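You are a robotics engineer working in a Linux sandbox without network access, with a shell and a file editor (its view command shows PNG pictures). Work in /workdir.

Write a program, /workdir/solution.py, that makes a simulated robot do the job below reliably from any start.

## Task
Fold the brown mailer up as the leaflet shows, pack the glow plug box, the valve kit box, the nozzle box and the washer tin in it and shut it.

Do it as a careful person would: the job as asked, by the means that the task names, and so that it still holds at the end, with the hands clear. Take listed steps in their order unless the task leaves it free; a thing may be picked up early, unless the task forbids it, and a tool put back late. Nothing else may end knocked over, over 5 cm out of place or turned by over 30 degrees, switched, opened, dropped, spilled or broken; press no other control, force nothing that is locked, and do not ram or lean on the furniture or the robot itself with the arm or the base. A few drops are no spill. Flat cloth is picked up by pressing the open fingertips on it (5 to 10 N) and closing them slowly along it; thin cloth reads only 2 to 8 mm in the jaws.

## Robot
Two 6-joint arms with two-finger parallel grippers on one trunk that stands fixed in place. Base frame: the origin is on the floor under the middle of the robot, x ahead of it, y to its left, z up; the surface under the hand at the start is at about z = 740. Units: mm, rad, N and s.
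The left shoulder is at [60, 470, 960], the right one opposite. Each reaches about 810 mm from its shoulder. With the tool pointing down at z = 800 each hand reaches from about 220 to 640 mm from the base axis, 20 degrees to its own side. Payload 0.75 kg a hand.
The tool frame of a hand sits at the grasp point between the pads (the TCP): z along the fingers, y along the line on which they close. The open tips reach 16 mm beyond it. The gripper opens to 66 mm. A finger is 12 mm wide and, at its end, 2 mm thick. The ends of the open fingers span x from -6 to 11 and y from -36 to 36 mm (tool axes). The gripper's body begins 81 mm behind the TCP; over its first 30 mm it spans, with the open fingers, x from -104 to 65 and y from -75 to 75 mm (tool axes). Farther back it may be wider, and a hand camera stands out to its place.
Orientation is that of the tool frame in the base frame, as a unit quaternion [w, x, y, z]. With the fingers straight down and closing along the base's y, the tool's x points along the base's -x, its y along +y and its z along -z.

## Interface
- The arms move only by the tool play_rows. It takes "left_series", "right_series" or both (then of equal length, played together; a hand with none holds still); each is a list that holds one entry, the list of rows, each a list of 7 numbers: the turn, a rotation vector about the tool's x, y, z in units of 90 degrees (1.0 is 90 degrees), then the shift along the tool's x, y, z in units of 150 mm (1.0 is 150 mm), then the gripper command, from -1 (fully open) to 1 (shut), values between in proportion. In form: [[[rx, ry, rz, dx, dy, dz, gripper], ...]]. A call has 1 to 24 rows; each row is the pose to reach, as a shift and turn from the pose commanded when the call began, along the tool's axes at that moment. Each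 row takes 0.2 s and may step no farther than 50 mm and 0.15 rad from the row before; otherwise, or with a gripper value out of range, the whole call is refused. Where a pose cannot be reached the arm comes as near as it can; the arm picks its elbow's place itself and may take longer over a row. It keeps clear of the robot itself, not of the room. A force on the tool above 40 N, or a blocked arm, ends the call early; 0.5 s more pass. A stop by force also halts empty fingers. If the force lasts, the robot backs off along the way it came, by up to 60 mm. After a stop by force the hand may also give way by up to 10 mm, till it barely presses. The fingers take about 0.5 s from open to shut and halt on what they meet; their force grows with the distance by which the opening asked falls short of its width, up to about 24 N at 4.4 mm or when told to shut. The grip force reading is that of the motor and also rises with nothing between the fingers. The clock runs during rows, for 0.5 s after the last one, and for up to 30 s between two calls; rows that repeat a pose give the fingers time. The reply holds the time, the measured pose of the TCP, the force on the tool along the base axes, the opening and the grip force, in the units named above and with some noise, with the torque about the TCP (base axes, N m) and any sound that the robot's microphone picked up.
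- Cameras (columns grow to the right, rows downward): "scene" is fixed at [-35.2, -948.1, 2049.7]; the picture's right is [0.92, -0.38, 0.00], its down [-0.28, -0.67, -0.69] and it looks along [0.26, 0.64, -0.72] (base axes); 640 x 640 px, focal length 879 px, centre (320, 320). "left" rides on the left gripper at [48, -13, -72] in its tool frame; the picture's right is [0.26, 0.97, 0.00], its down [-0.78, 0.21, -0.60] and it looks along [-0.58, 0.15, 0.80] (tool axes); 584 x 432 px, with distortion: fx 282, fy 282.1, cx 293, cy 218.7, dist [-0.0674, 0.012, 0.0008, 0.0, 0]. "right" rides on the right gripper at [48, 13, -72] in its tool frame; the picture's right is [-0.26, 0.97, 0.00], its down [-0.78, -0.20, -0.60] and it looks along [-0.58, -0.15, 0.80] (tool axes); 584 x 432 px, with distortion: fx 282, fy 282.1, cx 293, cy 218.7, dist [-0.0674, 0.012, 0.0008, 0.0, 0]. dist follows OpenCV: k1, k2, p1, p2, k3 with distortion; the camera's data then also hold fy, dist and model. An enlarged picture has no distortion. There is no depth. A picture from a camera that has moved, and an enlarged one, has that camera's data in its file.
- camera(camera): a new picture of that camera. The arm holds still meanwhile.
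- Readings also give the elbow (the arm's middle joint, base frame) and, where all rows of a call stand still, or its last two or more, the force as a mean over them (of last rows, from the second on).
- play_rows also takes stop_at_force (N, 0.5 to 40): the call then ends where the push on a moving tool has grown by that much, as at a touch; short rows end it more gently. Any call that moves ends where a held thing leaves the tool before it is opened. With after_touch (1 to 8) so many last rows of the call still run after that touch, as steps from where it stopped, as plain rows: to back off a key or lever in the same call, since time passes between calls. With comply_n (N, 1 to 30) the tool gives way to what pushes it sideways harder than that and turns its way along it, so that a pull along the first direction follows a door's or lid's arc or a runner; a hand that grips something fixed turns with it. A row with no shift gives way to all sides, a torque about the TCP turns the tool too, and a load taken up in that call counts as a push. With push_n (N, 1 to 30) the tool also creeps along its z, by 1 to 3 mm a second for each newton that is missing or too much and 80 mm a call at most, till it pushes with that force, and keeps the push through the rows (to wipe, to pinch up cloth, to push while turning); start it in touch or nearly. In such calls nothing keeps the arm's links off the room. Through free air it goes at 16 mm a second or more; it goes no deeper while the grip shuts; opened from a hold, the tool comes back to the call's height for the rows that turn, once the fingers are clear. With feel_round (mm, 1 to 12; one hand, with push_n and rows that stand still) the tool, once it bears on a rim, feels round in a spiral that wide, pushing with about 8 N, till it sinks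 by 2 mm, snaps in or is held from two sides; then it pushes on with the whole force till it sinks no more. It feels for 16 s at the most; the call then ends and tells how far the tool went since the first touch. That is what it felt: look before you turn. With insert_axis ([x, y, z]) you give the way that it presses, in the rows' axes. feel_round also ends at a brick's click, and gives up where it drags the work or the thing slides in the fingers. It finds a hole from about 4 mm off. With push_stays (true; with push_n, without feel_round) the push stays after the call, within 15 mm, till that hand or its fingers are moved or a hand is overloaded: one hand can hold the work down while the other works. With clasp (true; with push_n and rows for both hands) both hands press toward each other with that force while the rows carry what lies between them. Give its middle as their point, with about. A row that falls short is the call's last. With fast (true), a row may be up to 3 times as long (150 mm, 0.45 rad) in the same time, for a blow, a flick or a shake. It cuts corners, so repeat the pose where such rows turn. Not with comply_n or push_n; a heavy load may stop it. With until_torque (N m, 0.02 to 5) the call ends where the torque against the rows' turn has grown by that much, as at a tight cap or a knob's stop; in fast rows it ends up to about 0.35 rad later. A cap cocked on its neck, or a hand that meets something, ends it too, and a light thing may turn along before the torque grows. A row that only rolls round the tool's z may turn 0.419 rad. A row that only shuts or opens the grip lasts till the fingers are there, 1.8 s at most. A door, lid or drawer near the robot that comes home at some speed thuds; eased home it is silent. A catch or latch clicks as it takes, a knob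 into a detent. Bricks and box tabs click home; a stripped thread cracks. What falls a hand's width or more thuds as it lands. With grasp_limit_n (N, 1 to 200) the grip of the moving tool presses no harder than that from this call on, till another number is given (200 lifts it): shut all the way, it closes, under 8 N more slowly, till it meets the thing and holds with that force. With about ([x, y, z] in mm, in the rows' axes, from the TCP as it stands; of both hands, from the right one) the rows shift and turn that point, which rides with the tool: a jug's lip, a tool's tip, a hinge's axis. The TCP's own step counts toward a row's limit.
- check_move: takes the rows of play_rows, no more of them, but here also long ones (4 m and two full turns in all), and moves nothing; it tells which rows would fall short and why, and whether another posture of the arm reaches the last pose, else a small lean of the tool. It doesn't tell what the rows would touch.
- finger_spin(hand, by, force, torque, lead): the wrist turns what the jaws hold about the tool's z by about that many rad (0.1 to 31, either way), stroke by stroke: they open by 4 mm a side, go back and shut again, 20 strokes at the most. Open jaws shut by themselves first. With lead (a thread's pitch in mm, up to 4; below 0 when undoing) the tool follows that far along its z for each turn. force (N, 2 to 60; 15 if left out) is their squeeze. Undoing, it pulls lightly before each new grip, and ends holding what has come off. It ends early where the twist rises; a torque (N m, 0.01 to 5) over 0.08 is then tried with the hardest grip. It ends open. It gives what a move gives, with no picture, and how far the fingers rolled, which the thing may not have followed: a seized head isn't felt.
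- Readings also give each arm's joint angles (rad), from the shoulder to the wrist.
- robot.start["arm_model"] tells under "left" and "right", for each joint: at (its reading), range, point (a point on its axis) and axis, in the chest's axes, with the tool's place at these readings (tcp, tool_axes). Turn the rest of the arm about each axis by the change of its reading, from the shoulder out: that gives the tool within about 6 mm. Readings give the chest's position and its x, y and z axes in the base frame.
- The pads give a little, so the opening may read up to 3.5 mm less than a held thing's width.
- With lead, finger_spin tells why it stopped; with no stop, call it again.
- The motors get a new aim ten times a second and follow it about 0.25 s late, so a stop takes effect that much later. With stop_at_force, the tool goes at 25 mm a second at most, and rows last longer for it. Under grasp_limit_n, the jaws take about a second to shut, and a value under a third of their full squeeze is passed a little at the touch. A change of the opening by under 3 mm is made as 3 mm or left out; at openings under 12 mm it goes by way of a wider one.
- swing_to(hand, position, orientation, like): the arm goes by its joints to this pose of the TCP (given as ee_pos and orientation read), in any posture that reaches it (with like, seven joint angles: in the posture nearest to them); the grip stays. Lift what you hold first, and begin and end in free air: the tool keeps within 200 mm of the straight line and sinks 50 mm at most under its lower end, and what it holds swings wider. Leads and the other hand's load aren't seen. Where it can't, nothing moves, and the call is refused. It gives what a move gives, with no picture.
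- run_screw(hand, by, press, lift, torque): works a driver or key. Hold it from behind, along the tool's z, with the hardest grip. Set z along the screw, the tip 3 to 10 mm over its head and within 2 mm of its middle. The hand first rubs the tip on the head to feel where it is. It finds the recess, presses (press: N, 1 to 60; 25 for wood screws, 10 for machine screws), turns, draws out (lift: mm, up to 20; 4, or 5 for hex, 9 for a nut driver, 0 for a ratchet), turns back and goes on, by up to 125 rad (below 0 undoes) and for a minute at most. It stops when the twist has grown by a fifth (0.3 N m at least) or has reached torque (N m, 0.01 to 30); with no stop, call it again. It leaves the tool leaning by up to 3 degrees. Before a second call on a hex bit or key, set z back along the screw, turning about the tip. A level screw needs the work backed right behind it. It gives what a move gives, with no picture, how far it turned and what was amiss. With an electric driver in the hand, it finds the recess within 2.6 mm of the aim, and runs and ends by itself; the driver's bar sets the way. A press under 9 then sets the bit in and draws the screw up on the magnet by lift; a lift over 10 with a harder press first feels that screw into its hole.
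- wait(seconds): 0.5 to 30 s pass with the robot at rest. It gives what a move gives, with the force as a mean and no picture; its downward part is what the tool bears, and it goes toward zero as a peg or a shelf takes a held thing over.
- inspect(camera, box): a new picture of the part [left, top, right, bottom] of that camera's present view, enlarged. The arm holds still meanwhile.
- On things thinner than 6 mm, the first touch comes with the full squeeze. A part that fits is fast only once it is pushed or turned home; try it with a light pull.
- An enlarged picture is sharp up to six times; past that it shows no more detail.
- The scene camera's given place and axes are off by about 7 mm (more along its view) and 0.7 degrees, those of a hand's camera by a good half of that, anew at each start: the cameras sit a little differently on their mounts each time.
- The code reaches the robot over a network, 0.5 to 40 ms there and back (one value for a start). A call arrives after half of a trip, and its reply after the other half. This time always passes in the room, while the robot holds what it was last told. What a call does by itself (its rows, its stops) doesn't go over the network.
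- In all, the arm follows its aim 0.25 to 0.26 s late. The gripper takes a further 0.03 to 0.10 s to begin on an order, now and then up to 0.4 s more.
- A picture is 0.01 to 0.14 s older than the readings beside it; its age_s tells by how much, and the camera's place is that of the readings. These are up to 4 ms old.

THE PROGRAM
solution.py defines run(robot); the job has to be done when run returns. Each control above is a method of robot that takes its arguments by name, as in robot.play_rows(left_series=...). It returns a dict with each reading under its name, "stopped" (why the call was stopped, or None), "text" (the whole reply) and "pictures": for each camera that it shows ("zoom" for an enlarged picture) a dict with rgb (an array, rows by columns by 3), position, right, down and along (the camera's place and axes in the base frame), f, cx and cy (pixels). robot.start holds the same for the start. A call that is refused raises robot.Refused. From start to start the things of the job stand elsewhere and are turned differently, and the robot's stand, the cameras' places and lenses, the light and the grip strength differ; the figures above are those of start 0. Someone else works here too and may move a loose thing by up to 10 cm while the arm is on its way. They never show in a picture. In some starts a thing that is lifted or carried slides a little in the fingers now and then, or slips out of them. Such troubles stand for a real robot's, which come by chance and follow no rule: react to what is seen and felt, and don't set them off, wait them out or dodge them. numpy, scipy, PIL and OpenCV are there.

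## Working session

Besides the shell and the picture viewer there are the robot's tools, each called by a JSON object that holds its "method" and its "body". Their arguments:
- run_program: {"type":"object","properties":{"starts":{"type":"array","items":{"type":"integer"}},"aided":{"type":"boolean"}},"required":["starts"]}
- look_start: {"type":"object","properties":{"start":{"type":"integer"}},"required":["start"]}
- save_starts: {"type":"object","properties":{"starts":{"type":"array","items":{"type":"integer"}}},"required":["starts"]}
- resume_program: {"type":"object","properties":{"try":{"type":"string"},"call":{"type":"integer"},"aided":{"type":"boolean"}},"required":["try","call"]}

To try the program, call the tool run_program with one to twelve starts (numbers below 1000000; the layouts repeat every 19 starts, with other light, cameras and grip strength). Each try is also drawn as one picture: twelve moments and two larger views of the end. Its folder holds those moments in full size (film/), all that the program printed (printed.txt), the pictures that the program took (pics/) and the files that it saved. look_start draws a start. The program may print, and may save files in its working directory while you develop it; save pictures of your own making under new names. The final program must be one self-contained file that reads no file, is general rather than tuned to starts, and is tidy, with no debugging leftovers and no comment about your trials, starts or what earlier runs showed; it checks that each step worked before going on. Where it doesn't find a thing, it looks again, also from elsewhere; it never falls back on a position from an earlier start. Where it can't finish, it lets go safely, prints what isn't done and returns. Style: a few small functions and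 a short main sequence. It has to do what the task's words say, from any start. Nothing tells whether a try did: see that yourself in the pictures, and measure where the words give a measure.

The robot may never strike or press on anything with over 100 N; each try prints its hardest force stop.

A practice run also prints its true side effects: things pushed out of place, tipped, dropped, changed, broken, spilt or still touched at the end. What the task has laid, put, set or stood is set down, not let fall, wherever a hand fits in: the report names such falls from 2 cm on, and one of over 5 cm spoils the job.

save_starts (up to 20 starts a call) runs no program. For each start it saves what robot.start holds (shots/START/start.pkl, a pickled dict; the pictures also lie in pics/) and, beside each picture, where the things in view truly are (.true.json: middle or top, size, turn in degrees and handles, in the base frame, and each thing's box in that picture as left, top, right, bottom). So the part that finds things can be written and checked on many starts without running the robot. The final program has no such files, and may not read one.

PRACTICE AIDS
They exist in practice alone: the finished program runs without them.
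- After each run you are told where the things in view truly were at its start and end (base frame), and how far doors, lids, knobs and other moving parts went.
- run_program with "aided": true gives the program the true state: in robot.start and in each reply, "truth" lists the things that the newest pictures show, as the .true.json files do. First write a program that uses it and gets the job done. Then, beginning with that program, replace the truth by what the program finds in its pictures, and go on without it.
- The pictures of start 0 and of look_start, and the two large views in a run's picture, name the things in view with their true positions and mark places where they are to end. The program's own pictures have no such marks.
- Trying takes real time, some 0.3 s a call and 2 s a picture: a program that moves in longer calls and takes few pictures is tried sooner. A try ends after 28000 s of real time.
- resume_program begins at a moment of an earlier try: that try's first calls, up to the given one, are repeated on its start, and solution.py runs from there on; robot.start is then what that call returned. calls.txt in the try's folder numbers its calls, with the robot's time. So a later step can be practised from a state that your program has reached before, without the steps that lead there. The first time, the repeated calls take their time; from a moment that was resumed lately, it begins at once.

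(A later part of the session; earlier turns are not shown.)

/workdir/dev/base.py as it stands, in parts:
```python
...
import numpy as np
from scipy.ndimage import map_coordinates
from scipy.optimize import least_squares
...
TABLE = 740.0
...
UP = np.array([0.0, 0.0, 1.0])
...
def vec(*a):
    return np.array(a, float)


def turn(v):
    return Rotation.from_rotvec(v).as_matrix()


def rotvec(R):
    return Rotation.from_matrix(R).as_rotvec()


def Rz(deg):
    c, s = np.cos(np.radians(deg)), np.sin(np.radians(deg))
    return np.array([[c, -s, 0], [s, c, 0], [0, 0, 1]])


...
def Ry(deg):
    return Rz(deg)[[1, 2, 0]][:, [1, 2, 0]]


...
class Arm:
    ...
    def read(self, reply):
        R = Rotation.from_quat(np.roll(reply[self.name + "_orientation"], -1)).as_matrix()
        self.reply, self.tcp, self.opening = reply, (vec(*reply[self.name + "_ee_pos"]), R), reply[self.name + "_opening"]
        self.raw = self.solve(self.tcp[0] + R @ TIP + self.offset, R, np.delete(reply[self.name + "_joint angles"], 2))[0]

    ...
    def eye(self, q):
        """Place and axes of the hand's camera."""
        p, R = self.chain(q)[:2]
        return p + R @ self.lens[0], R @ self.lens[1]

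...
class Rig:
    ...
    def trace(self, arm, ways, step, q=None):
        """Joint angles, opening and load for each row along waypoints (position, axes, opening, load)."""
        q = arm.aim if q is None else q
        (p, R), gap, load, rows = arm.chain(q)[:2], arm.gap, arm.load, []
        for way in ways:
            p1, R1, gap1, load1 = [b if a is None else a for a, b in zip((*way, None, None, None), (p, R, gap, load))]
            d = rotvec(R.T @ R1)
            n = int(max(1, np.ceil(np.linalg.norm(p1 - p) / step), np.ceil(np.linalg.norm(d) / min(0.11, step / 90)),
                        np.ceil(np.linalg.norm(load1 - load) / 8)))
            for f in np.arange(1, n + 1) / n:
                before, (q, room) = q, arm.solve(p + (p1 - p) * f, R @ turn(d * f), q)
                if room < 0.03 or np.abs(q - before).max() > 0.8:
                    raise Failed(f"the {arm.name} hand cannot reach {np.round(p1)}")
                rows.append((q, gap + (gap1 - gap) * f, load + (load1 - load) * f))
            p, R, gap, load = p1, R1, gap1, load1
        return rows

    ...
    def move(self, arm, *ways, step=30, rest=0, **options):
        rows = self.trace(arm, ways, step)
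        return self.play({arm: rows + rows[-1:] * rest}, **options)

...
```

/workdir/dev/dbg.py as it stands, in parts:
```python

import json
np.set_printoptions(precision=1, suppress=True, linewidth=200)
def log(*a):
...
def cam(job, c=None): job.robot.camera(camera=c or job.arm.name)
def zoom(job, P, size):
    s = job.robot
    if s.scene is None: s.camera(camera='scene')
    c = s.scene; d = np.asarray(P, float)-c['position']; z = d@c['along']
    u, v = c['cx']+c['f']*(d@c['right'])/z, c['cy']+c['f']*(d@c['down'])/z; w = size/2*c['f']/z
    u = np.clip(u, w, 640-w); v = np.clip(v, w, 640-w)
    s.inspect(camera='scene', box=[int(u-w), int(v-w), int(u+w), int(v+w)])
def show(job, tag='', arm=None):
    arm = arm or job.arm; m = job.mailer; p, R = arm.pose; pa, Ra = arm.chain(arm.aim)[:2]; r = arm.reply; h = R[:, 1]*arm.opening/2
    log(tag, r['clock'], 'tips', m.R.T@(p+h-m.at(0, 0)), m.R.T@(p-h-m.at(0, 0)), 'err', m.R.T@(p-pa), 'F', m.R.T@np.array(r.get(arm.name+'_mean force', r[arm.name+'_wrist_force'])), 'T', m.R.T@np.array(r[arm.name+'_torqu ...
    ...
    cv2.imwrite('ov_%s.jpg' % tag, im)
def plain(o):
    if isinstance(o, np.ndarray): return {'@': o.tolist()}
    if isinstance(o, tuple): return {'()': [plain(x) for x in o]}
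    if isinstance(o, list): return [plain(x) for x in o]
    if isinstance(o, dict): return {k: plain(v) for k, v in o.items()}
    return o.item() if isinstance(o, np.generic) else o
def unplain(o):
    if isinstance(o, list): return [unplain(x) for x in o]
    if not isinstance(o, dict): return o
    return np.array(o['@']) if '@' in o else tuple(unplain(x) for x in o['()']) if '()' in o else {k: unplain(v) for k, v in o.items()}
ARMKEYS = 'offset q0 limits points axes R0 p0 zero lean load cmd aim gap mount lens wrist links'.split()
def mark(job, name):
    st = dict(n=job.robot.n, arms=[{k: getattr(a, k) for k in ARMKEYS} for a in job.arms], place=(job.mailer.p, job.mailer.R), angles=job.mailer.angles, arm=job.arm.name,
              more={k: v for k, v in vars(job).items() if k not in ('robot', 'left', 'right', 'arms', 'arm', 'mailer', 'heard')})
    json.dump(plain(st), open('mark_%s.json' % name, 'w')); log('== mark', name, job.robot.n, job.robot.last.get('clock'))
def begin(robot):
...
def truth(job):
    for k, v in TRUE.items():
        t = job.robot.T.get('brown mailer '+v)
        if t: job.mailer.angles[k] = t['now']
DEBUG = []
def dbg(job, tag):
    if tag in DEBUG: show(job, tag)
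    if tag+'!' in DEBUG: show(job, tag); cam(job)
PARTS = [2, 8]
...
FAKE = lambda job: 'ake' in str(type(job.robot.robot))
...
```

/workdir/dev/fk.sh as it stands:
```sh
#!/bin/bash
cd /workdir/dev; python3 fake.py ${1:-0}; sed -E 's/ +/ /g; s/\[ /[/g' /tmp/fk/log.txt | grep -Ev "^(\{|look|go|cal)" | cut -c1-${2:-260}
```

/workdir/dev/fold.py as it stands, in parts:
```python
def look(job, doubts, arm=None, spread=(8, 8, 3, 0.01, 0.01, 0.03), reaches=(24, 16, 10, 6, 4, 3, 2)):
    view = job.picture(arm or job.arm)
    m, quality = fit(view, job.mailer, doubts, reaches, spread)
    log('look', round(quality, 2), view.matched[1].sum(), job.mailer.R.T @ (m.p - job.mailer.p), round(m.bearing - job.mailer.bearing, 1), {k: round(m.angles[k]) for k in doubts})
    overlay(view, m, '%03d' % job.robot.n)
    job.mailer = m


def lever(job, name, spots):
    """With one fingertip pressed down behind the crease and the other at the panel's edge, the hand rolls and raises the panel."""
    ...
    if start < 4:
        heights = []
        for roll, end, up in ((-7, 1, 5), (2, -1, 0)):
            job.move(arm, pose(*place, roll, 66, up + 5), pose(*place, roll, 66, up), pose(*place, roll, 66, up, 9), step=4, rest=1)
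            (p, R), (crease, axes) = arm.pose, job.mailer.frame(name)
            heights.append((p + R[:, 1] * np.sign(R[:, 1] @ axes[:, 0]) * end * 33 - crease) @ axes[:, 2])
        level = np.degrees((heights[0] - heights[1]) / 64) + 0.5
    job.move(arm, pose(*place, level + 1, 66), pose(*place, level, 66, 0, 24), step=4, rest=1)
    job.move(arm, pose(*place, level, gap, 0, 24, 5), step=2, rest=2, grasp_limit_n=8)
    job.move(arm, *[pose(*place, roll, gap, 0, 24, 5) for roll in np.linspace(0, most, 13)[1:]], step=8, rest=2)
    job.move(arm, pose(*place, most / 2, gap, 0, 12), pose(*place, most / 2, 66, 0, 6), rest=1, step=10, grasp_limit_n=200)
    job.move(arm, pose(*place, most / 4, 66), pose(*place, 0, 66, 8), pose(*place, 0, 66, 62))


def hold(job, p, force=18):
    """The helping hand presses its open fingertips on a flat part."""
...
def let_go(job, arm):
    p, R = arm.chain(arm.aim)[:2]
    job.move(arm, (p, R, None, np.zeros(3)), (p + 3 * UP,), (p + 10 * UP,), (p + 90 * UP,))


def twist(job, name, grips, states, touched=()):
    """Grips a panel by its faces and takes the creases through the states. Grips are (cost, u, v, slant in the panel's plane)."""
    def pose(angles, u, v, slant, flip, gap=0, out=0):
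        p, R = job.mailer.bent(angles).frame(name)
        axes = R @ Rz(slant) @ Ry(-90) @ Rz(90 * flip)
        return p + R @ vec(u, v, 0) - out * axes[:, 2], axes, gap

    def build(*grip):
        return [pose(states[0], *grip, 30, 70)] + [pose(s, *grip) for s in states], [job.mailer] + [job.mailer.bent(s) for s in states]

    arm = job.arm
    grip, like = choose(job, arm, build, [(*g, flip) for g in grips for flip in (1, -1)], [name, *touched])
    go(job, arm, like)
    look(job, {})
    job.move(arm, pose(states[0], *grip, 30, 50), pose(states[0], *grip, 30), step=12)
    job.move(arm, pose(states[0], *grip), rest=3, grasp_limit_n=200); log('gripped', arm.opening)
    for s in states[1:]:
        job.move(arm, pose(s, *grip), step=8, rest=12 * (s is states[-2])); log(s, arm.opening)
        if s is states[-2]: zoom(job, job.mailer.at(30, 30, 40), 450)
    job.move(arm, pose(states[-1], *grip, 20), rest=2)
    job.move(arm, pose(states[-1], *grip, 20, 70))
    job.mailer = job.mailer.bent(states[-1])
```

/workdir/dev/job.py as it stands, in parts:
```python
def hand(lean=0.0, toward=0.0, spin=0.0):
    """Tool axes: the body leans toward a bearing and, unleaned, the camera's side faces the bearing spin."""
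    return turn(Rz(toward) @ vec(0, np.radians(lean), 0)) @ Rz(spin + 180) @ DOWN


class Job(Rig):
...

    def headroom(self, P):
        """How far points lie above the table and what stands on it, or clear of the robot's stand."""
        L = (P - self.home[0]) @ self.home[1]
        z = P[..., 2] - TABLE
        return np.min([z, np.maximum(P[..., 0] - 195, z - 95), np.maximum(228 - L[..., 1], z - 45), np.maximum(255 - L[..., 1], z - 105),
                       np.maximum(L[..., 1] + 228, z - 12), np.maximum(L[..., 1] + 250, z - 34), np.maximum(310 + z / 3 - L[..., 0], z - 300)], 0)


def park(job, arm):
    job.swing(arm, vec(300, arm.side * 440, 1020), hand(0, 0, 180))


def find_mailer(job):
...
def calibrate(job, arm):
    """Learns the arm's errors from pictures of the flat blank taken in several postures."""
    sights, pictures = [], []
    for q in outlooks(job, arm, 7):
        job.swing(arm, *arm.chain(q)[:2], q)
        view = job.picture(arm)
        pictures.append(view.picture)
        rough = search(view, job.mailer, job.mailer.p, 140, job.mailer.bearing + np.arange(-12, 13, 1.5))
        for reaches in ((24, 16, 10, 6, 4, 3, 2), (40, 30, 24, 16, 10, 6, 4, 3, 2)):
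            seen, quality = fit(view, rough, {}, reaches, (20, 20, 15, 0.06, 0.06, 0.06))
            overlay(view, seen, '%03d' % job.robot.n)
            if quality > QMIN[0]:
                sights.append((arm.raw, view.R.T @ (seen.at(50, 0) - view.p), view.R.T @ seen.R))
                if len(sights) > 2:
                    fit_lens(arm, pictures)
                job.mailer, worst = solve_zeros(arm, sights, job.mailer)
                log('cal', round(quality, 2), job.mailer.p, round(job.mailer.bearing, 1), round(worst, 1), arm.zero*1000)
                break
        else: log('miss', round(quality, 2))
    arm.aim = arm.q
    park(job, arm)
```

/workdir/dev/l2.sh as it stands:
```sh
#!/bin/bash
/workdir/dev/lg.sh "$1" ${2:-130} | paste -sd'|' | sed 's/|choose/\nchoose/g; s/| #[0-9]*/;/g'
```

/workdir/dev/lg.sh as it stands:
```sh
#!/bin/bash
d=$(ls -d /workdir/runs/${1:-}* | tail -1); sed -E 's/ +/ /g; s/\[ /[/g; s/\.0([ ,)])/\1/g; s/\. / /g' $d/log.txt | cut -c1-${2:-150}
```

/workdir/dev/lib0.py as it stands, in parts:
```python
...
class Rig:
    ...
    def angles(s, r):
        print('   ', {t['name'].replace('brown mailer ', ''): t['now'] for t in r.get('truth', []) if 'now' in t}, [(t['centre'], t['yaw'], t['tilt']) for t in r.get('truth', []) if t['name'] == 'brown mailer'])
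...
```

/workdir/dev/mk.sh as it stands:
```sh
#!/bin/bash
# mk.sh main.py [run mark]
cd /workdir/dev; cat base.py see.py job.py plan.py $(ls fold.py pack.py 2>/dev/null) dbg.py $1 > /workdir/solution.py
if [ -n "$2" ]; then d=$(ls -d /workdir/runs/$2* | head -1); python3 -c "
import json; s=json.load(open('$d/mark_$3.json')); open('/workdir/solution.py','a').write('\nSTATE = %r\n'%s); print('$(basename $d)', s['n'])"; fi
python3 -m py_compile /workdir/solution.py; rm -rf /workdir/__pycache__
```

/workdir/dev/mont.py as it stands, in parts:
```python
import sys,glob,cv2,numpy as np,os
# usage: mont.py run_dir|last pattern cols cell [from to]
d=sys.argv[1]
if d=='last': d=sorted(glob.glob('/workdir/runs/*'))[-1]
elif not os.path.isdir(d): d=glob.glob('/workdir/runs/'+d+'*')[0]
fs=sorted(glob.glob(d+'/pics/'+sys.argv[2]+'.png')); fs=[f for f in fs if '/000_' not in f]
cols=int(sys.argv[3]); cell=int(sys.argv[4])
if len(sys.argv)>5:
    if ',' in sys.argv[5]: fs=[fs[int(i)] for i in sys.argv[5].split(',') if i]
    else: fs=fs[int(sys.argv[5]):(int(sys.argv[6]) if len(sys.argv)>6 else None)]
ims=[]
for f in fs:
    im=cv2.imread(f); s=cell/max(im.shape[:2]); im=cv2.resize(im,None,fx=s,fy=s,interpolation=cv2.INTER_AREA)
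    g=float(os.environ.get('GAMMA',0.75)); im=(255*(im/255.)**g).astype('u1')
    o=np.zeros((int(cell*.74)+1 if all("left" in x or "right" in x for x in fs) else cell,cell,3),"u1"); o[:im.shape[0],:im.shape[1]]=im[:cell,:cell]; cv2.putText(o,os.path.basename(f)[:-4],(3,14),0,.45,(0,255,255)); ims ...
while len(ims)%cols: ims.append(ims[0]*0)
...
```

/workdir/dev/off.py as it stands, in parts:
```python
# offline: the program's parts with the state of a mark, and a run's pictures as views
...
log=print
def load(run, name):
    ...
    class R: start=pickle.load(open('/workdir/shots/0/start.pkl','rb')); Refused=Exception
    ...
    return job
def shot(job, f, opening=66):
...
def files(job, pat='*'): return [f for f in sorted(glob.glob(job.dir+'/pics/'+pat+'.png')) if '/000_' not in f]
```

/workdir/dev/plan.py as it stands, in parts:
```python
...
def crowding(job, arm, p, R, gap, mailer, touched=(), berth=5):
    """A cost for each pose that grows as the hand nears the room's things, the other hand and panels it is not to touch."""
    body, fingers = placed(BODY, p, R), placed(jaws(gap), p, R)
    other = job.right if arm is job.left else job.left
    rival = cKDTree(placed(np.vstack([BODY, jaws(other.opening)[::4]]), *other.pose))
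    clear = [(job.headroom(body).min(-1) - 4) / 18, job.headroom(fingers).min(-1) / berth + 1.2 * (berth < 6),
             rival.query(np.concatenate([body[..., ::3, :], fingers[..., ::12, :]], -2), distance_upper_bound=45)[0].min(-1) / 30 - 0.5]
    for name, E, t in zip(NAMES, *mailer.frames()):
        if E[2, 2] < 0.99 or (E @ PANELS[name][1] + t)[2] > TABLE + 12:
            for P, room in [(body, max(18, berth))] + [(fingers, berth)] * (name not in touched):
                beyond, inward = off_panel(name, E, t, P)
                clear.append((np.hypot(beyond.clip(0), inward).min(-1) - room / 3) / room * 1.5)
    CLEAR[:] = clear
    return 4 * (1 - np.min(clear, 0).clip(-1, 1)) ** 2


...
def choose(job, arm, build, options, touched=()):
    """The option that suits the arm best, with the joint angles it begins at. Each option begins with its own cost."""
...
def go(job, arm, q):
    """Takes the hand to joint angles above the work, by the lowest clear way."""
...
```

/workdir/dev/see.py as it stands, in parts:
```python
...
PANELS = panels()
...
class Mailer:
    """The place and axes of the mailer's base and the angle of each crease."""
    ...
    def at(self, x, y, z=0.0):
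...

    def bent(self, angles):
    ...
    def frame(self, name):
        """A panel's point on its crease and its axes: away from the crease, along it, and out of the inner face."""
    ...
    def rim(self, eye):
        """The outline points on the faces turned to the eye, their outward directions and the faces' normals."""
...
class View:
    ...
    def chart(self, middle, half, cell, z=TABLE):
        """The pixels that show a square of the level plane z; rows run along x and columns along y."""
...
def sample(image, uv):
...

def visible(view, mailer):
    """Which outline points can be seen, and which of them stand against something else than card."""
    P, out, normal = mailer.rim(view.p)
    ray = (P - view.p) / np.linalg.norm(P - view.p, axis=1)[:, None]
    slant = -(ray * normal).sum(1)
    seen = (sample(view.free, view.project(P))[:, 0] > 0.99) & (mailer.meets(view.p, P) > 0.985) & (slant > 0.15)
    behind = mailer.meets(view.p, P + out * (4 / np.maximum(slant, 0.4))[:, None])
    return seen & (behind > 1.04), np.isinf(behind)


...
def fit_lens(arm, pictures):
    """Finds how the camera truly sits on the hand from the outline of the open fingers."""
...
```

View /workdir/pics/m.png

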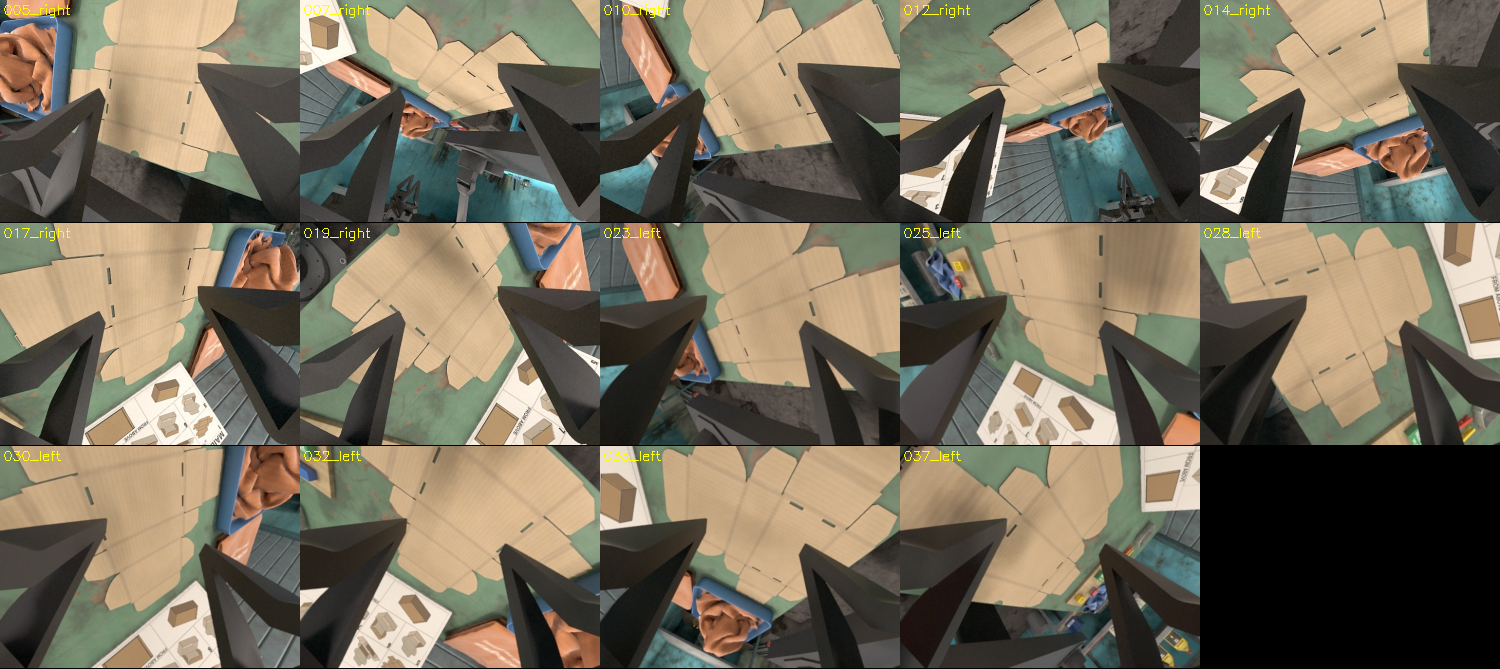

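```bash
cd /workdir/dev; cat > t1.py <<'E'
exec(open('/workdir/dev/off.py').read())
job=load('040','cal'); job.right.offset=-job.right_mailer
views=[shot(job,f) for f in files(job,'*t')[:14]]
m=job.mailer; half=500; cell=4
import warnings; warnings.simplefilter('ignore')
def layers(z):
    out=[]
    for v in views:
        uv=v.chart(m.p,half,cell,z); card=np.median(sample(v.rgb,v.chart(m.p,50,4))[sample(v.free,v.chart(m.p,50,4))>.99],0)
        out.append(np.where(sample(v.free,uv)[...,None]>.99,sample(v.rgb,uv)/card,np.nan))
    return np.array(out)
L=layers(TABLE); med=np.nanmedian(L,0)
A=np.nan_to_num(med*[205,170,130]).clip(0,255).astype('u1')
lg=np.log(L); a=lg[...,1]-lg[...,0]; b=lg[...,2]-lg[...,1]
for n,p in dict(table=(470,50),t2=(600,100),floor=(215,150),tray=(400,475),board=(420,-40),leaf=(720,200),shirt=(600,520)).items():
    i,j=((vec(*p)-m.p[:2]+half)/cell).astype(int); print(n,np.round(100*np.nanpercentile(a[:,i,j],[10,50,90])),np.round(100*np.nanpercentile(b[:,i,j],[10,50,90])),np.round(100*np.nanpercentile(L[:,i,j,1],[10,50,90])))
green=(a>.25)&(a<.65)&(np.abs(b)<.15)&(L[...,1]>.3)
G=green.sum(0)/np.maximum(np.isfinite(a).sum(0),1)
cost=[]
for z in range(0,150,10):
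    l=np.log(layers(TABLE+z)); c=np.nanmean(np.minimum(np.abs(l-np.nanmedian(l,0)).sum(-1),.8),0); cost.append(cv2.GaussianBlur(np.nan_to_num(c,nan=1),(0,0),2.5))
H=np.argmin(cost,0)*10
im=np.hstack([A[::-1,::-1,::-1],cv2.cvtColor((G*255).astype('u1')[::-1,::-1],cv2.COLOR_GRAY2BGR),cv2.applyColorMap((H*1.8).astype('u1')[::-1,::-1],cv2.COLORMAP_JET)])
cv2.imwrite('/workdir/pics/m.png',cv2.resize(im,None,fx=1.8,fy=1.8))
E
time python3 t1.py
```

```text
table [16. 29. 34.] [4. 5. 7.] [64. 68. 77.]
t2 [41. 42. 42.] [4. 4. 5.] [72. 80. 84.]
floor [ 9. 11. 13.] [19. 22. 24.] [19. 31. 40.]
tray [54. 57. 58.] [43. 54. 55.] [27. 33. 47.]
board [37. 38. 39.] [5. 5. 6.] [62. 65. 68.]
leaf [13. 14. 14.] [21. 21. 23.] [119. 123. 134.]
shirt [-38. -31. -24.] [-16. -10.   5.] [ 8. 34. 62.]
real	0m3.331s
user	0m3.247s
sys	0m0.266s
```

View /workdir/pics/m.png

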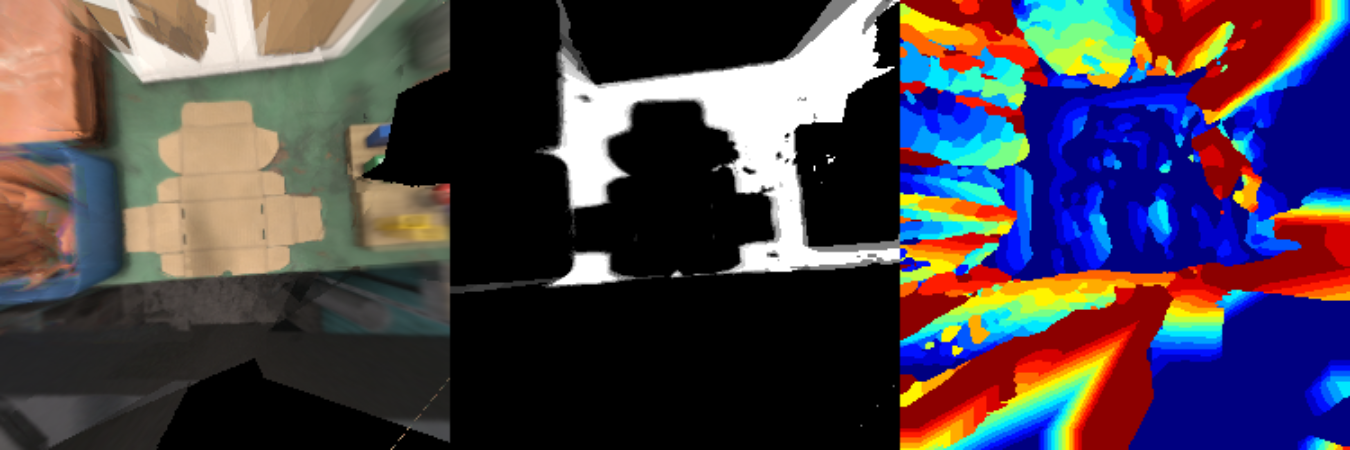

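```bash
cd /workdir/dev; python3 - <<'E'
s=open('job.py').read()
a=s.index('    def headroom'); b=s.index('def park')
s=s[:a].rstrip()+'\n\n\n'+s[b:]
s=s.replace('''    sights, pictures = [], []
''','''    sights, views = [], []
''').replace("        pictures.append(view.picture)\n","        views.append((view, arm.raw))\n").replace("fit_lens(arm, pictures)","fit_lens(arm, [v.picture for v, _ in views])")
s=s.replace('''    park(job, arm)
''','''    park(job, arm)
@@''')
i=s.rindex('@@'); s=(s[:i]+'''    for view, raw in views:
        view.p, view.R = arm.eye(raw + arm.zero)
    return [view for view, _ in views]


class Bench:
    """A map of the table round the flat blank: its near edge, how far each spot is from other things, and how high these may be."""

    def __init__(self, views, mailer):
        self.corner, seen, green, wood = mailer.p[:2] - 500, 1e-3, 0, 0
        for view in views:
            uv, middle = view.chart(mailer.p, 500, 4), view.chart(mailer.p, 50, 4)
            card = np.median(sample(view.rgb, middle)[sample(view.free, middle) > 0.99], 0)
            (r, g, b), free = np.log(sample(view.rgb, uv) / card + 1e-3).transpose(2, 0, 1), sample(view.free, uv) > 0.99
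            seen = seen + free
            green = green + (free & (np.abs(g - r - 0.45) < 0.2) & (np.abs(b - g) < 0.15) & (g > -1.2))
            wood = wood + (free & (np.abs(g - r) < 0.12) & (np.abs(b - g) < 0.13) & (np.abs(g + 0.3) < 0.45))
        blank, green = np.zeros(seen.shape, "u1"), ndimage.binary_opening(green / seen > 0.5)
        for _, _, _, outline in PANELS.values():
            cv2.fillConvexPoly(blank, np.round([(mailer.at(*p)[:2] - self.corner)[::-1] / 4 for p in outline]).astype("i4"), 1)
        near = ndimage.distance_transform_edt(1 - blank)
        bare = largest(ndimage.binary_fill_holes(ndimage.binary_closing(green | (blank > 0), iterations=3)))
        spots = np.argwhere(bare & green) * 4 + self.corner
        self.inward = min((Rz(a)[:2, 0] for a in np.arange(-40, 40, 0.5)), key=lambda n: np.ptp(np.percentile(spots @ n, [0.3, 4])))
        self.edge = np.percentile(spots @ self.inward, 0.3)
        things = ~bare & (self.support(np.indices(bare.shape).transpose(1, 2, 0) * 4 + self.corner) > 8)
        self.clear = 4 * (ndimage.distance_transform_edt(~things) - ndimage.distance_transform_edt(things))
        self.board = largest(ndimage.binary_opening(things & (wood / seen > 0.5) & (near < 40), iterations=2))
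        self.height = np.where(ndimage.distance_transform_edt(~self.board) < 25, np.clip(-1.5 * self.clear, 12, 34), np.clip(25 - 1.3 * self.clear, 42, 110))

    def support(self, P):
        """How far in from the table's near edge points lie."""
        return P[..., :2] @ self.inward - self.edge

    def read(self, grid, P):
        i = np.round((P[..., :2] - self.corner) / 4).astype(int).clip(0, len(grid) - 1)
        return grid[i[..., 0], i[..., 1]]

    def headroom(self, P):
        """How far points lie from the table, the things on it and the robot's stand."""
        z = P[..., 2] - TABLE
        return np.min([z, np.maximum(P[..., 0] - 190, z - 92), np.maximum(self.read(self.clear, P), z - self.read(self.height, P))], 0)


def get_ready(job):
    """Finds the blank, learns both arms' errors and maps the table."""
    find_mailer(job)
    views, place = calibrate(job, job.right), job.mailer.p
    more = calibrate(job, job.left)
    job.right.offset = job.mailer.p - place
    for view in views:
        view.p = view.p + job.right.offset
    job.bench = Bench(views + more, job.mailer)
''').replace('@@','')
open('job.py','w').write(s)
s=open('see.py').read()
s=s.replace('''def visible(''','''def largest(mask):
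    labels = ndimage.label(mask)[0]
    return labels == 1 + np.bincount(labels.ravel(), minlength=2)[1:].argmax()


def visible(''')
open('see.py','w').write(s)
s=open('base.py').read().replace("from scipy.ndimage import map_coordinates","from scipy import ndimage"); open('base.py','w').write(s)
s=open('plan.py').read().replace("job.headroom","job.bench.headroom"); open('plan.py','w').write(s)
s=open('dbg.py').read()
s=s.replace("def plain(o):\n","def plain(o):\n    if isinstance(o, Bench): return {'B': base64.b64encode(zlib.compress(pickle.dumps({k: np.round(v).astype('i2') if np.ndim(v) == 2 else v for k, v in vars(o).items()}))).decode()}\n")
s=s.replace("    return np.array(o['@'])","    if 'B' in o:\n        b = Bench.__new__(Bench); vars(b).update(pickle.loads(zlib.decompress(base64.b64decode(o['B'])))); return b\n    return np.array(o['@'])").replace("import json\n","import json, base64, zlib, pickle\n")
s+='''def draw_bench(job, path='bench.png'):
    b = job.bench; im = np.dstack([np.where(b.clear < 0, b.height * 2, 0), np.where(b.clear > 0, 80 + b.clear / 2, 0), 150 * (b.board > 0) + 100 * (b.support(np.indices(b.clear.shape).transpose(1, 2, 0) * 4 + b.corner) < 0)]).clip(0, 255).astype('u1')
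    for i, j in ((job.mailer.rim(UP * 1e5)[0][:, :2] - b.corner) / 4).round().astype(int): im[i, j] = 255
    cv2.imwrite(path, im[::-1, ::-1])
'''
open('dbg.py','w').write(s)
s=open('fold.py').read()
s+='''

def drag(job, target):
    """Slides the mailer to a place with both fingertips pressed on its base."""
    def pose(f, x, y, lean, toward, spin, up=0, press=0):
        m = between(job.mailer, target, f)
        return m.at(x, y, 3 + up + 5 * np.sin(np.radians(lean))), m.R @ hand(lean, toward, toward + spin), 66, -press * UP

    def build(*option):
        ways = [pose(0, *option, 80)] + [pose(f, *option) for f in np.linspace(0, 1, 5)] + [pose(1, *option, 80)]
        return ways, [between(job.mailer, target, f) for f in (0, 0, 0.25, 0.5, 0.75, 1, 1)]

    arm = job.arm
    option, like = choose(job, arm, build, [(lean / 60, 0, 0, lean, toward, spin) for lean in (0, 12, 24) for toward in range(0, 360, 30) for spin in (0, 180)])
    go(job, arm, like)
    look(job, {})
    job.move(arm, pose(0, *option, 5))
    job.move(arm, pose(0, *option), pose(0, *option, 0, 10), step=4, rest=1)
    job.move(arm, *[pose(f, *option, 0, 10) for f in np.linspace(0, 1, 9)[1:]], step=10, rest=1)
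    let_go(job, arm)
    job.mailer = target
    look(job, {})


def between(a, b, f):
    return Mailer(a.p + f * (b.p - a.p), turn(f * rotvec(b.R @ a.R.T)) @ a.R, a.angles)
'''
open('fold.py','w').write(s)
E
cat > t1.py <<'E'
exec(open('/workdir/dev/off.py').read())
job=load('040','cal'); job.right.offset=-job.right_mailer
job.bench=Bench([shot(job,f) for f in files(job,'*t')[:14]],job.mailer); draw_bench(job,'/workdir/pics/m.png')
os.chdir(job.dir); mark(job,'cal2')
E
python3 t1.py
cat > m5.py <<'E'
def run(robot):
    job = begin(robot); L, Rt = job.arms; m = job.mailer
    drag(job, Mailer(m.at(22, -42), m.R, m.angles))
    for name, spots in (('front', (-40, 40)), ('back earL', (7,))):
        for rest in (25, 42):
            lever(job, name, spots); cam(job); truth(job)
            if FAKE(job): job.mailer.angles[name] = rest
    look(job, {}); mark(job, 'lev')
    hold(job, job.mailer.at(0, -160, 3)); show(job, 'hold', Rt)
    e = 'back earL'; S = lambda *rows: [{'back': a, e: b} for a, b in rows]
    twist(job, e, [(abs(s + 37) / 20, 18, v, s) for s in (-30, -35, -40, -45, -50) for v in (0, -6)], S((0, 56), (25, 56), (50, 50), (70, 40), (92, 30), (44, 30)), ['back', 'wingL'])
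    cam(job); mark(job, 'tw1')
    twist(job, e, [(abs(s + 55) / 20, u, v, s) for s in (-45, -50, -55, -60) for u in (24, 30) for v in (2, -3)], S((44, 30), (60, 15), (80, 0), (100, 0), (118, 0), (134, 0), (69, 10)), ['back', 'wingL'])
    cam(job); mark(job, 'tw'); zoom(job, job.mailer.at(30, 30, 40), 450)
E
./mk.sh m5.py 040 cal2; ./fk.sh
```

```text
== mark cal2 33 0.0
040_start0 33
0 FAILED Failed('the left hand has no way to get there') [('run', 921), ('twist', 767), ('choose', 651)]
choose 0.03 [0, 0, 0, 150, 0]
choose 0.23 [-40, -1, 50]
choose 0.25 [-40, -1, 50]
choose 0.51 [7, 1, 50]
choose 0.52 [7, 1, 50]
== mark lev 85 91.30000000000003
choose 0.5 [28, 0]
hold 106.6 tips [-24. -141.9 5.1] [23.9 -178.1 5.6] err [-0. 0. 0.] F [0.2 -1. -0.1] T [-0.1 0.4 0.1] op 60.0 0.0
choose 6 None
 why (18, -6, -35, -1) ['inf[0.1 1. 1. 0.6 1.8 3. ]', '', '', '', 'room=1.5', 'room=16.0', 'room=1.0']
 why (18, -6, -35, 1) ['', '', '', '', '', '', '']
```

View /workdir/pics/m.png

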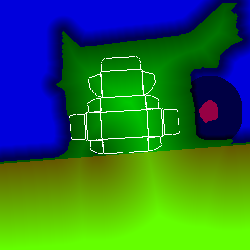

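```bash
cd /workdir/dev; python3 - <<'E'
s=open('fold.py').read()
a=s.index('def twist'); b=s.index('def drag')
s=s[:a]+'''def steps(course, size):
    """Crease angles along a course, which gives a list of angles for each crease, at most size degrees apart."""
    keys = np.array(list(course.values()), float).T
    rows = [keys[:1]] + [np.linspace(a, b, int(np.abs(b - a).max() / size) + 2)[1:] for a, b in zip(keys, keys[1:])]
    return [dict(zip(course, row)) for row in np.vstack(rows)]


def twist(job, name, grips, course, touched=()):
    """Grips a panel by its faces and takes the creases along a course. Grips are (cost, u, v, slant in the panel's plane)."""
    def pose(angles, u, v, slant, flip, gap=0, out=0):
        p, R = job.mailer.bent(angles).frame(name)
        axes = R @ Rz(slant) @ Ry(-90) @ Rz(90 * flip)
        return p + R @ vec(u, v, 0) - out * axes[:, 2], axes, gap

    def build(*grip):
        return [pose(states[0], *grip, 30, 70)] + [pose(s, *grip) for s in states], [job.mailer] + [job.mailer.bent(s) for s in states]

    arm, states = job.arm, steps(course, 28)
    grip, like = choose(job, arm, build, [(*g, flip) for g in grips for flip in (1, -1)], [name, *touched])
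    go(job, arm, like)
    look(job, {})
    job.move(arm, pose(states[0], *grip, 30, 50), pose(states[0], *grip, 30), step=12)
    job.move(arm, pose(states[0], *grip), rest=3, grasp_limit_n=200); log('gripped', arm.opening)
    for part in np.array_split(steps({k: v[:-1] for k, v in course.items()}, 6), PARTS[0]):
        job.move(arm, *[pose(s, *grip) for s in part], step=10); log(np.array(list(part[-1].values())))
    job.move(arm, (), rest=10); zoom(job, job.mailer.at(30, 30, 40), 450)
    job.move(arm, *[pose(s, *grip) for s in steps({k: v[-2:] for k, v in course.items()}, 9)], pose(states[-1], *grip, 20), rest=2)
    job.move(arm, pose(states[-1], *grip, 20, 70))
    job.mailer = job.mailer.bent(states[-1])


'''+s[b:]
open('fold.py','w').write(s)
s=open('base.py').read().replace("zip((*way, None, None, None),","zip((*way, *[None] * 4),"); open('base.py','w').write(s)
s=open('m5.py').read().replace("S = lambda *rows: [{'back': a, e: b} for a, b in rows]","S = lambda *rows: dict(zip(('back', e), zip(*rows))); PARTS[0] = 4"); open('m5.py','w').write(s)
E
./mk.sh m5.py 040 cal2; ./fk.sh | tail -18 | grep -v '^\['
```

```text
040_start0 33
choose 0.52 [7, 1, 50]
== mark lev 85 91.30000000000003
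choose 0.5 [28, 0]
hold 106.6 tips [-24. -141.9 5.1] [23.9 -178.1 5.6] err [-0. 0. 0.] F [0.2 -1. -0.1] T [-0.1 0.4 0.1] op 60.0 0.0
choose 0.89 [18, -6, -35, 1]
gripped 2.5
== mark tw1 106 138.0
choose 1.1 [24, -3, -50, 1]
gripped 2.5
== mark tw 122 176.50000000000003
```

{"method": "resume_program", "body": {"try": "040_start0", "call": 33, "aided": true}}

```text
start 0: the program ran to its end; ended at 216 s after 89 calls; force stops 0; side effects: mailer right side is still touched; mailer right inner is still touched; picture: runs/041_start0/film.png
truly, at the start (base frame, mm): brown mailer middle [368.0, 226.0, 741.0], turned -86.0 degrees; glow plug box middle [544.0, -130.0, 762.0], turned -83.0 degrees; brown mailer inside top [372.0, 227.0, 743.0], turned -86.0 degrees; valve kit box middle [478.0, -105.0, 761.0], turned -83.0 degrees; nozzle box middle [362.0, -106.0, 762.0], turned -89.0 degrees; washer tin middle [418.0, -182.0, 761.0], turned -86.0 degrees; spares board middle [452.0, -137.0, 746.0], turned -86.0 degrees; blue cloth middle [396.0, -345.0, 758.0], its own corners [[513.0, -305.0, 751.0], [476.0, -386.0, 741.0], [299.0, -335.0, 741.0], [396.0, -254.0, 748.0]], 26% lying open; brown mailer right front ear middle [294.0, 108.0, 741.0], turned to -0.0 degrees (shut 90.0, open 0.0); brown mailer right outer wall middle [376.0, 104.0, 741.0], turned to -0.0 degrees (shut 90.0, open 0.0); brown mailer right wall top middle [378.0, 72.0, 741.0], turned to 0.0 degrees (shut 90.0, open 0.0); brown mailer front wall middle [285.0, 221.0, 741.0], turned to 0.0 degrees (shut 90.0, open 0.0); brown mailer right inner wall middle [380.0, 40.0, 741.0], turned to 0.0 degrees (shut 90.0, open 0.0); brown mailer right back ear middle [456.0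, 118.0, 741.0], turned to 0.0 degrees (shut 90.0, open 0.0); brown mailer back wall middle [451.0, 232.0, 741.0], turned to -0.0 degrees (shut 90.0, open 0.0); brown mailer left front ear middle [279.0, 335.0, 741.0], turned to -0.0 degrees (shut 90.0, open 0.0)
truly, at the end (base frame, mm): brown mailer middle [388.0, 193.0, 742.0], turned -85.0 degrees; glow plug box middle [544.0, -130.0, 762.0], turned -83.0 degrees; brown mailer inside top [392.0, 193.0, 743.0], turned -85.0 degrees; valve kit box middle [478.0, -105.0, 761.0], turned -83.0 degrees; nozzle box middle [362.0, -106.0, 762.0], turned -89.0 degrees; washer tin middle [418.0, -182.0, 761.0], turned -86.0 degrees; brown mailer right wall top middle [402.0, 39.0, 741.0], turned to 0.0 degrees (shut 90.0, open 0.0); brown mailer right inner wall middle [405.0, 7.0, 741.0], turned to 0.0 degrees (shut 90.0, open 0.0); brown mailer right outer wall middle [399.0, 71.0, 741.0], turned to -0.0 degrees (shut 90.0, open 0.0); brown mailer right front ear middle [322.0, 73.0, 758.0], turned to 0.0 degrees (shut 90.0, open 0.0); brown mailer right back ear middle [479.0, 87.0, 742.0], turned to 0.0 degrees (shut 90.0, open 0.0); brown mailer left back ear middle [458.0, 313.0, 748.0], turned to 15.2 degrees (shut 90.0, open 0.0); brown mailer left wall top middle [373.0, 347.0, 742.0], turned to -0.0 degrees (shut 90.0, open 0.0); brown mailer left inner wall middle [370.0, 379.0, 742.0], turned to -0.0 degrees (shut 90.0, open 0.0); brown mailer left outer wall middle [376.0, 315.0, 742.0], turned to 0.0 degrees (shut 90.0, open 0.0); brown mailer left lid wing middle [542.0, 311.0, 742.0], turned to 0.1 degrees (shut 90.0, open 0.0)
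truly, parts that move: brown mailer right front ear turns from 90 (shut) to 0 (open) degrees: -0 at the start, -0 to -0 on the way, 0 at the end; brown mailer right outer wall turns from 90 (shut) to 0 (open) degrees: -0 at the start, -0 to -0 on the way, -0 at the end; brown mailer right wall top turns from 90 (shut) to 0 (open) degrees: 0 at the start, 0 to 0 on the way, 0 at the end; brown mailer front wall turns from 90 (shut) to 0 (open) degrees: 0 at the start, 0 to 75.2 on the way, 36 at the end; brown mailer right inner wall turns from 90 (shut) to 0 (open) degrees: 0 at the start, 0 to 0 on the way, 0 at the end; brown mailer right back ear turns from 90 (shut) to 0 (open) degrees: 0 at the start, 0 to 0 on the way, 0 at the end; brown mailer back wall turns from 90 (shut) to 0 (open) degrees: -0 at the start, -0 to -0 on the way, -0 at the end; brown mailer left front ear turns from 90 (shut) to 0 (open) degrees: -0 at the start, -0 to -0 on the way, 0 at the end
```

```bash
cd /workdir/dev; ./l2.sh; python3 mont.py last '*zoom*' 3 400
```

```text
choose 0.03 [0, 0, 0, 150, 0]|go [0 0.] 0.0; x=368 y=226 z=741 yaw=4|look 0.81 89 [0.6 0.9 -1.4] -0.2 {}; x=389 y=193; yaw=6|look 0.83 97 [-1.7 7 -0 ] 1.6 {}
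choose 0.19 [-40, -1, 50]|go [0 0.] 0.0|look 0.93 56 [-1.5 -3.7 0.8] 0.1 {}; FW=55; FW=25
choose 0.22 [-40, -1, 50]|go [0 0.] 0.0|look 0.95 57 [-0.7 1.1 -0.6] -0.1 {}; FW=75; FW=36
choose 0.48 [7, 1, 50]|go [0 0.] 0.0|look 0.83 58 [-0.7 0.6 1.5] -0.1 {}; LBE=15
choose 0.47 [7, 1, 50]|go [0 0.] 0.0|look 0.78 61 [-0.5 0.5 0 ] 0.1 {}; LBE=20|look 0.77 65 [-0.2 0.8 1.3] -0.1 {}|== mark lev 85 None
choose 0.49 [28, 0]|go [0 0.] 0.0|hold 149.8 tips [-25.8 -142.5 1.8] [21.1 -178.5 1.8] err [-2.3 -0.5 -3.6] F [-1.4 -0.5 9.5] T [1.3 -2.4 0.8] op 59.1 0.3
choose 1.16 [18, -6, -30, 1]|go [0 0.] 0.0|look 0.89 130 [0.9 1.3 -3.9] -0.2 {}; LBE=10; LBE=15|gripped 0.0|[20 56.]|[45 51.2]|[70 40.]|[92 30.]|== mark tw1 108 None
choose 1.1 [30, -3, -50, 1]|go [0 0.] 0.0|look 0.74 59 [-0 -2.1 0.1] 0.4 {}|gripped 0.0|[65 11.2]|[90 0.]|[113.5 0 ]|[134 0.]|== mark tw 121 None
3 /workdir/runs/041_start0
```

View /workdir/pics/m.png

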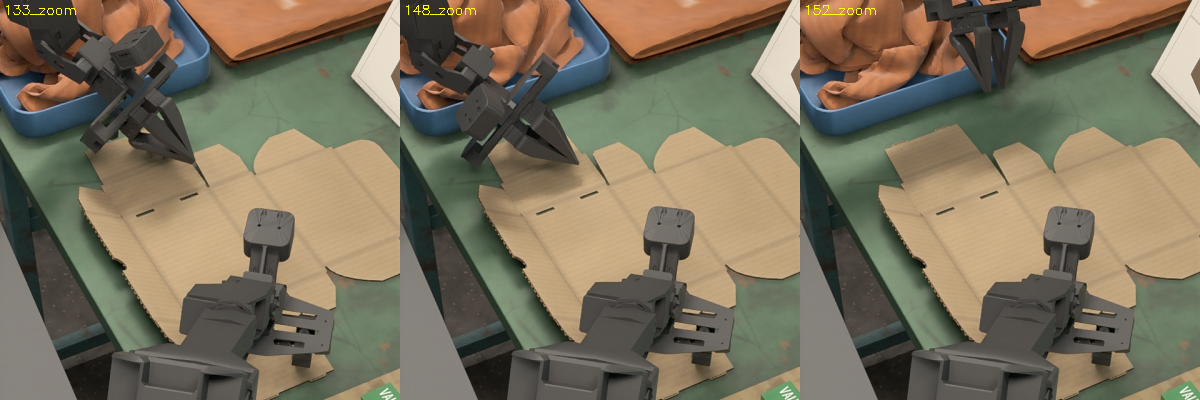

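```bash
cd /workdir/dev; python3 - <<'E'
s=open('fold.py').read()
s=s.replace("    job.mailer = m\n","    job.mailer = m\n    if 'scene' in DEBUG: cam(job, 'scene')\n",1)
s=s.replace("grasp_limit_n=8)\n    job.move(arm, *[pose(*place, roll, gap, 0, 24, 5) for roll in np.linspace(0, most, 13)[1:]], step=8, rest=2)","grasp_limit_n=8); dbg(job, 'shut')\n    job.move(arm, *[pose(*place, roll, gap, 0, 24, 5) for roll in np.linspace(0, most, 13)[1:]], step=8, rest=2); dbg(job, 'peak')")
open('fold.py','w').write(s)
E
cat > m6.py <<'E'
def run(robot):
    job = begin(robot); L, Rt = job.arms; m = job.mailer; DEBUG[:] = ['shut!', 'peak!']
    for k in range(2):
        lever(job, 'back earL', (7,)); cam(job); truth(job); mark(job, 'e%d' % k)
E
./mk.sh m6.py 041 lev; ./fk.sh | head -1
```

```text
041_start0 85
ok 0 14 calls 8 pics 25 s
```

{"method": "resume_program", "body": {"try": "041_start0", "call": 85, "aided": true}}

```text
start 0: the program ran to its end; ended at 159 s after 22 calls; force stops 0; side effects: none; picture: runs/042_start0/film.png
truly, at the start (base frame, mm): brown mailer middle [368.0, 226.0, 741.0], turned -86.0 degrees; glow plug box middle [544.0, -130.0, 762.0], turned -83.0 degrees; brown mailer inside top [372.0, 227.0, 743.0], turned -86.0 degrees; valve kit box middle [478.0, -105.0, 761.0], turned -83.0 degrees; nozzle box middle [362.0, -106.0, 762.0], turned -89.0 degrees; washer tin middle [418.0, -182.0, 761.0], turned -86.0 degrees; spares board middle [452.0, -137.0, 746.0], turned -86.0 degrees; blue cloth middle [396.0, -345.0, 758.0], its own corners [[513.0, -305.0, 751.0], [476.0, -386.0, 741.0], [299.0, -335.0, 741.0], [396.0, -254.0, 748.0]], 26% lying open; brown mailer right front ear middle [294.0, 108.0,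 741.0], turned to -0.0 degrees (shut 90.0, open 0.0); brown mailer right outer wall middle [376.0, 104.0, 741.0], turned to -0.0 degrees (shut 90.0, open 0.0); brown mailer right wall top middle [378.0, 72.0, 741.0], turned to 0.0 degrees (shut 90.0, open 0.0); brown mailer front wall middle [285.0, 221.0, 741.0], turned to 0.0 degrees (shut 90.0, open 0.0); brown mailer right inner wall middle [380.0, 40.0, 741.0], turned to 0.0 degrees (shut 90.0, open 0.0); brown mailer right back ear middle [456.0, 118.0, 741.0], turned to 0.0 degrees (shut 90.0, open 0.0); brown mailer back wall middle [451.0, 232.0, 741.0], turned to -0.0 degrees (shut 90.0, open 0.0); brown mailer left front ear middle [279.0, 335.0, 741.0], turned to -0.0 degrees (shut 90.0, open 0.0)
truly, at the end (base frame, mm): brown mailer middle [388.0, 193.0, 742.0], turned -85.0 degrees; glow plug box middle [544.0, -130.0, 762.0], turned -83.0 degrees; brown mailer inside top [392.0, 194.0, 743.0], turned -85.0 degrees; valve kit box middle [478.0, -105.0, 761.0], turned -83.0 degrees; nozzle box middle [362.0, -106.0, 762.0], turned -89.0 degrees; washer tin middle [418.0, -182.0, 761.0], turned -86.0 degrees; brown mailer left back ear middle [460.0, 309.0, 756.0], turned to 38.8 degrees (shut 90.0, open 0.0); brown mailer left outer wall middle [377.0, 315.0, 742.0], turned to 0.0 degrees (shut 90.0, open 0.0); brown mailer left wall top middle [374.0, 347.0, 742.0], turned to -0.0 degrees (shut 90.0, open 0.0); brown mailer left lid wing middle [543.0, 311.0, 742.0], turned to 0.1 degrees (shut 90.0, open 0.0); brown mailer left inner wall middle [371.0, 379.0, 742.0], turned to -0.0 degrees (shut 90.0, open 0.0); brown mailer back wall middle [471.0, 201.0, 741.0], turned to -0.0 degrees (shut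 90.0, open 0.0); brown mailer left front ear middle [302.0, 299.0, 758.0], turned to 0.0 degrees (shut 90.0, open 0.0); brown mailer lid middle [552.0, 208.0, 742.0], turned to 0.0 degrees (shut 90.0, open 0.0); brown mailer front wall middle [311.0, 186.0, 758.0], turned to 35.9 degrees (shut 90.0, open 0.0); brown mailer tuck flap middle [630.0, 216.0, 742.0], turned to -0.0 degrees (shut 90.0, open 0.0)
truly, parts that move: brown mailer right front ear turns from 90 (shut) to 0 (open) degrees: -0 at the start, -0 to -0 on the way, 0 at the end; brown mailer right outer wall turns from 90 (shut) to 0 (open) degrees: -0 at the start, -0 to -0 on the way, 0 at the end; brown mailer right wall top turns from 90 (shut) to 0 (open) degrees: 0 at the start, 0 to 0 on the way, 0 at the end; brown mailer front wall turns from 90 (shut) to 0 (open) degrees: 0 at the start, 0 to 75.2 on the way, 35.9 at the end; brown mailer right inner wall turns from 90 (shut) to 0 (open) degrees: 0 at the start, 0 to 0 on the way, 0 at the end; brown mailer right back ear turns from 90 (shut) to 0 (open) degrees: 0 at the start, 0 to 0 on the way, 0 at the end; brown mailer back wall turns from 90 (shut) to 0 (open) degrees: -0 at the start, -0 to -0 on the way, -0 at the end; brown mailer left front ear turns from 90 (shut) to 0 (open) degrees: -0 at the start, -0 to -0 on the way, 0 at the end
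```

```bash
cd /workdir/dev; ./l2.sh "" 160; python3 mont.py last '*left*' 4 380
```

```text
choose 0.46 [7, 1, 50]|go [0 0.] 0.0; LBE=20 FW=36 x=388 y=193 z=742 yaw=5|look 0.78 62 [1.2 -0.2 -1.1] 0.4 {}|shut 139.3 tips [73.1 78.4 0.7] [72.9 136.9 0.9] err [-3.1 -0.9 -2.3] F [-6.1 3.5 18.1] T [-5.2 -0.5 -0.8] op 58.5 6.7; LBE=72|peak 142.6 tips [73.4 77.2 1.6] [73.6 112.7 42.1] err [-2.6 -2.6 -4.6] F [-6.3 5.6 16 ] T [-1.4 0.5 1.2] op 53.8 0.0; LBE=34|== mark e0 96 None
choose 0.48 [7, 1, 50]|go [0 0.] 0.0|look 0.81 68 [0.6 0.5 0.7] 0.3 {}|shut 152 tips [73.7 78.3 0.3] [73.6 130.2 0.6] err [-2.5 -1.5 -2.6] F [-4.7 2.5 16.4] T [-4.6 -0.7 -0.6] op 51.9 0.0; LBE=78|peak 155.4 tips [74.2 77.1 1.2] [74.3 109.6 38.1] err [-1.8 -2.5 -4.7] F [-5.8 5.7 16.6] T [-1.9 1.1 -0.7] op 49.2 0.2; LBE=39|== mark e1 107 None
9 /workdir/runs/042_start0
```

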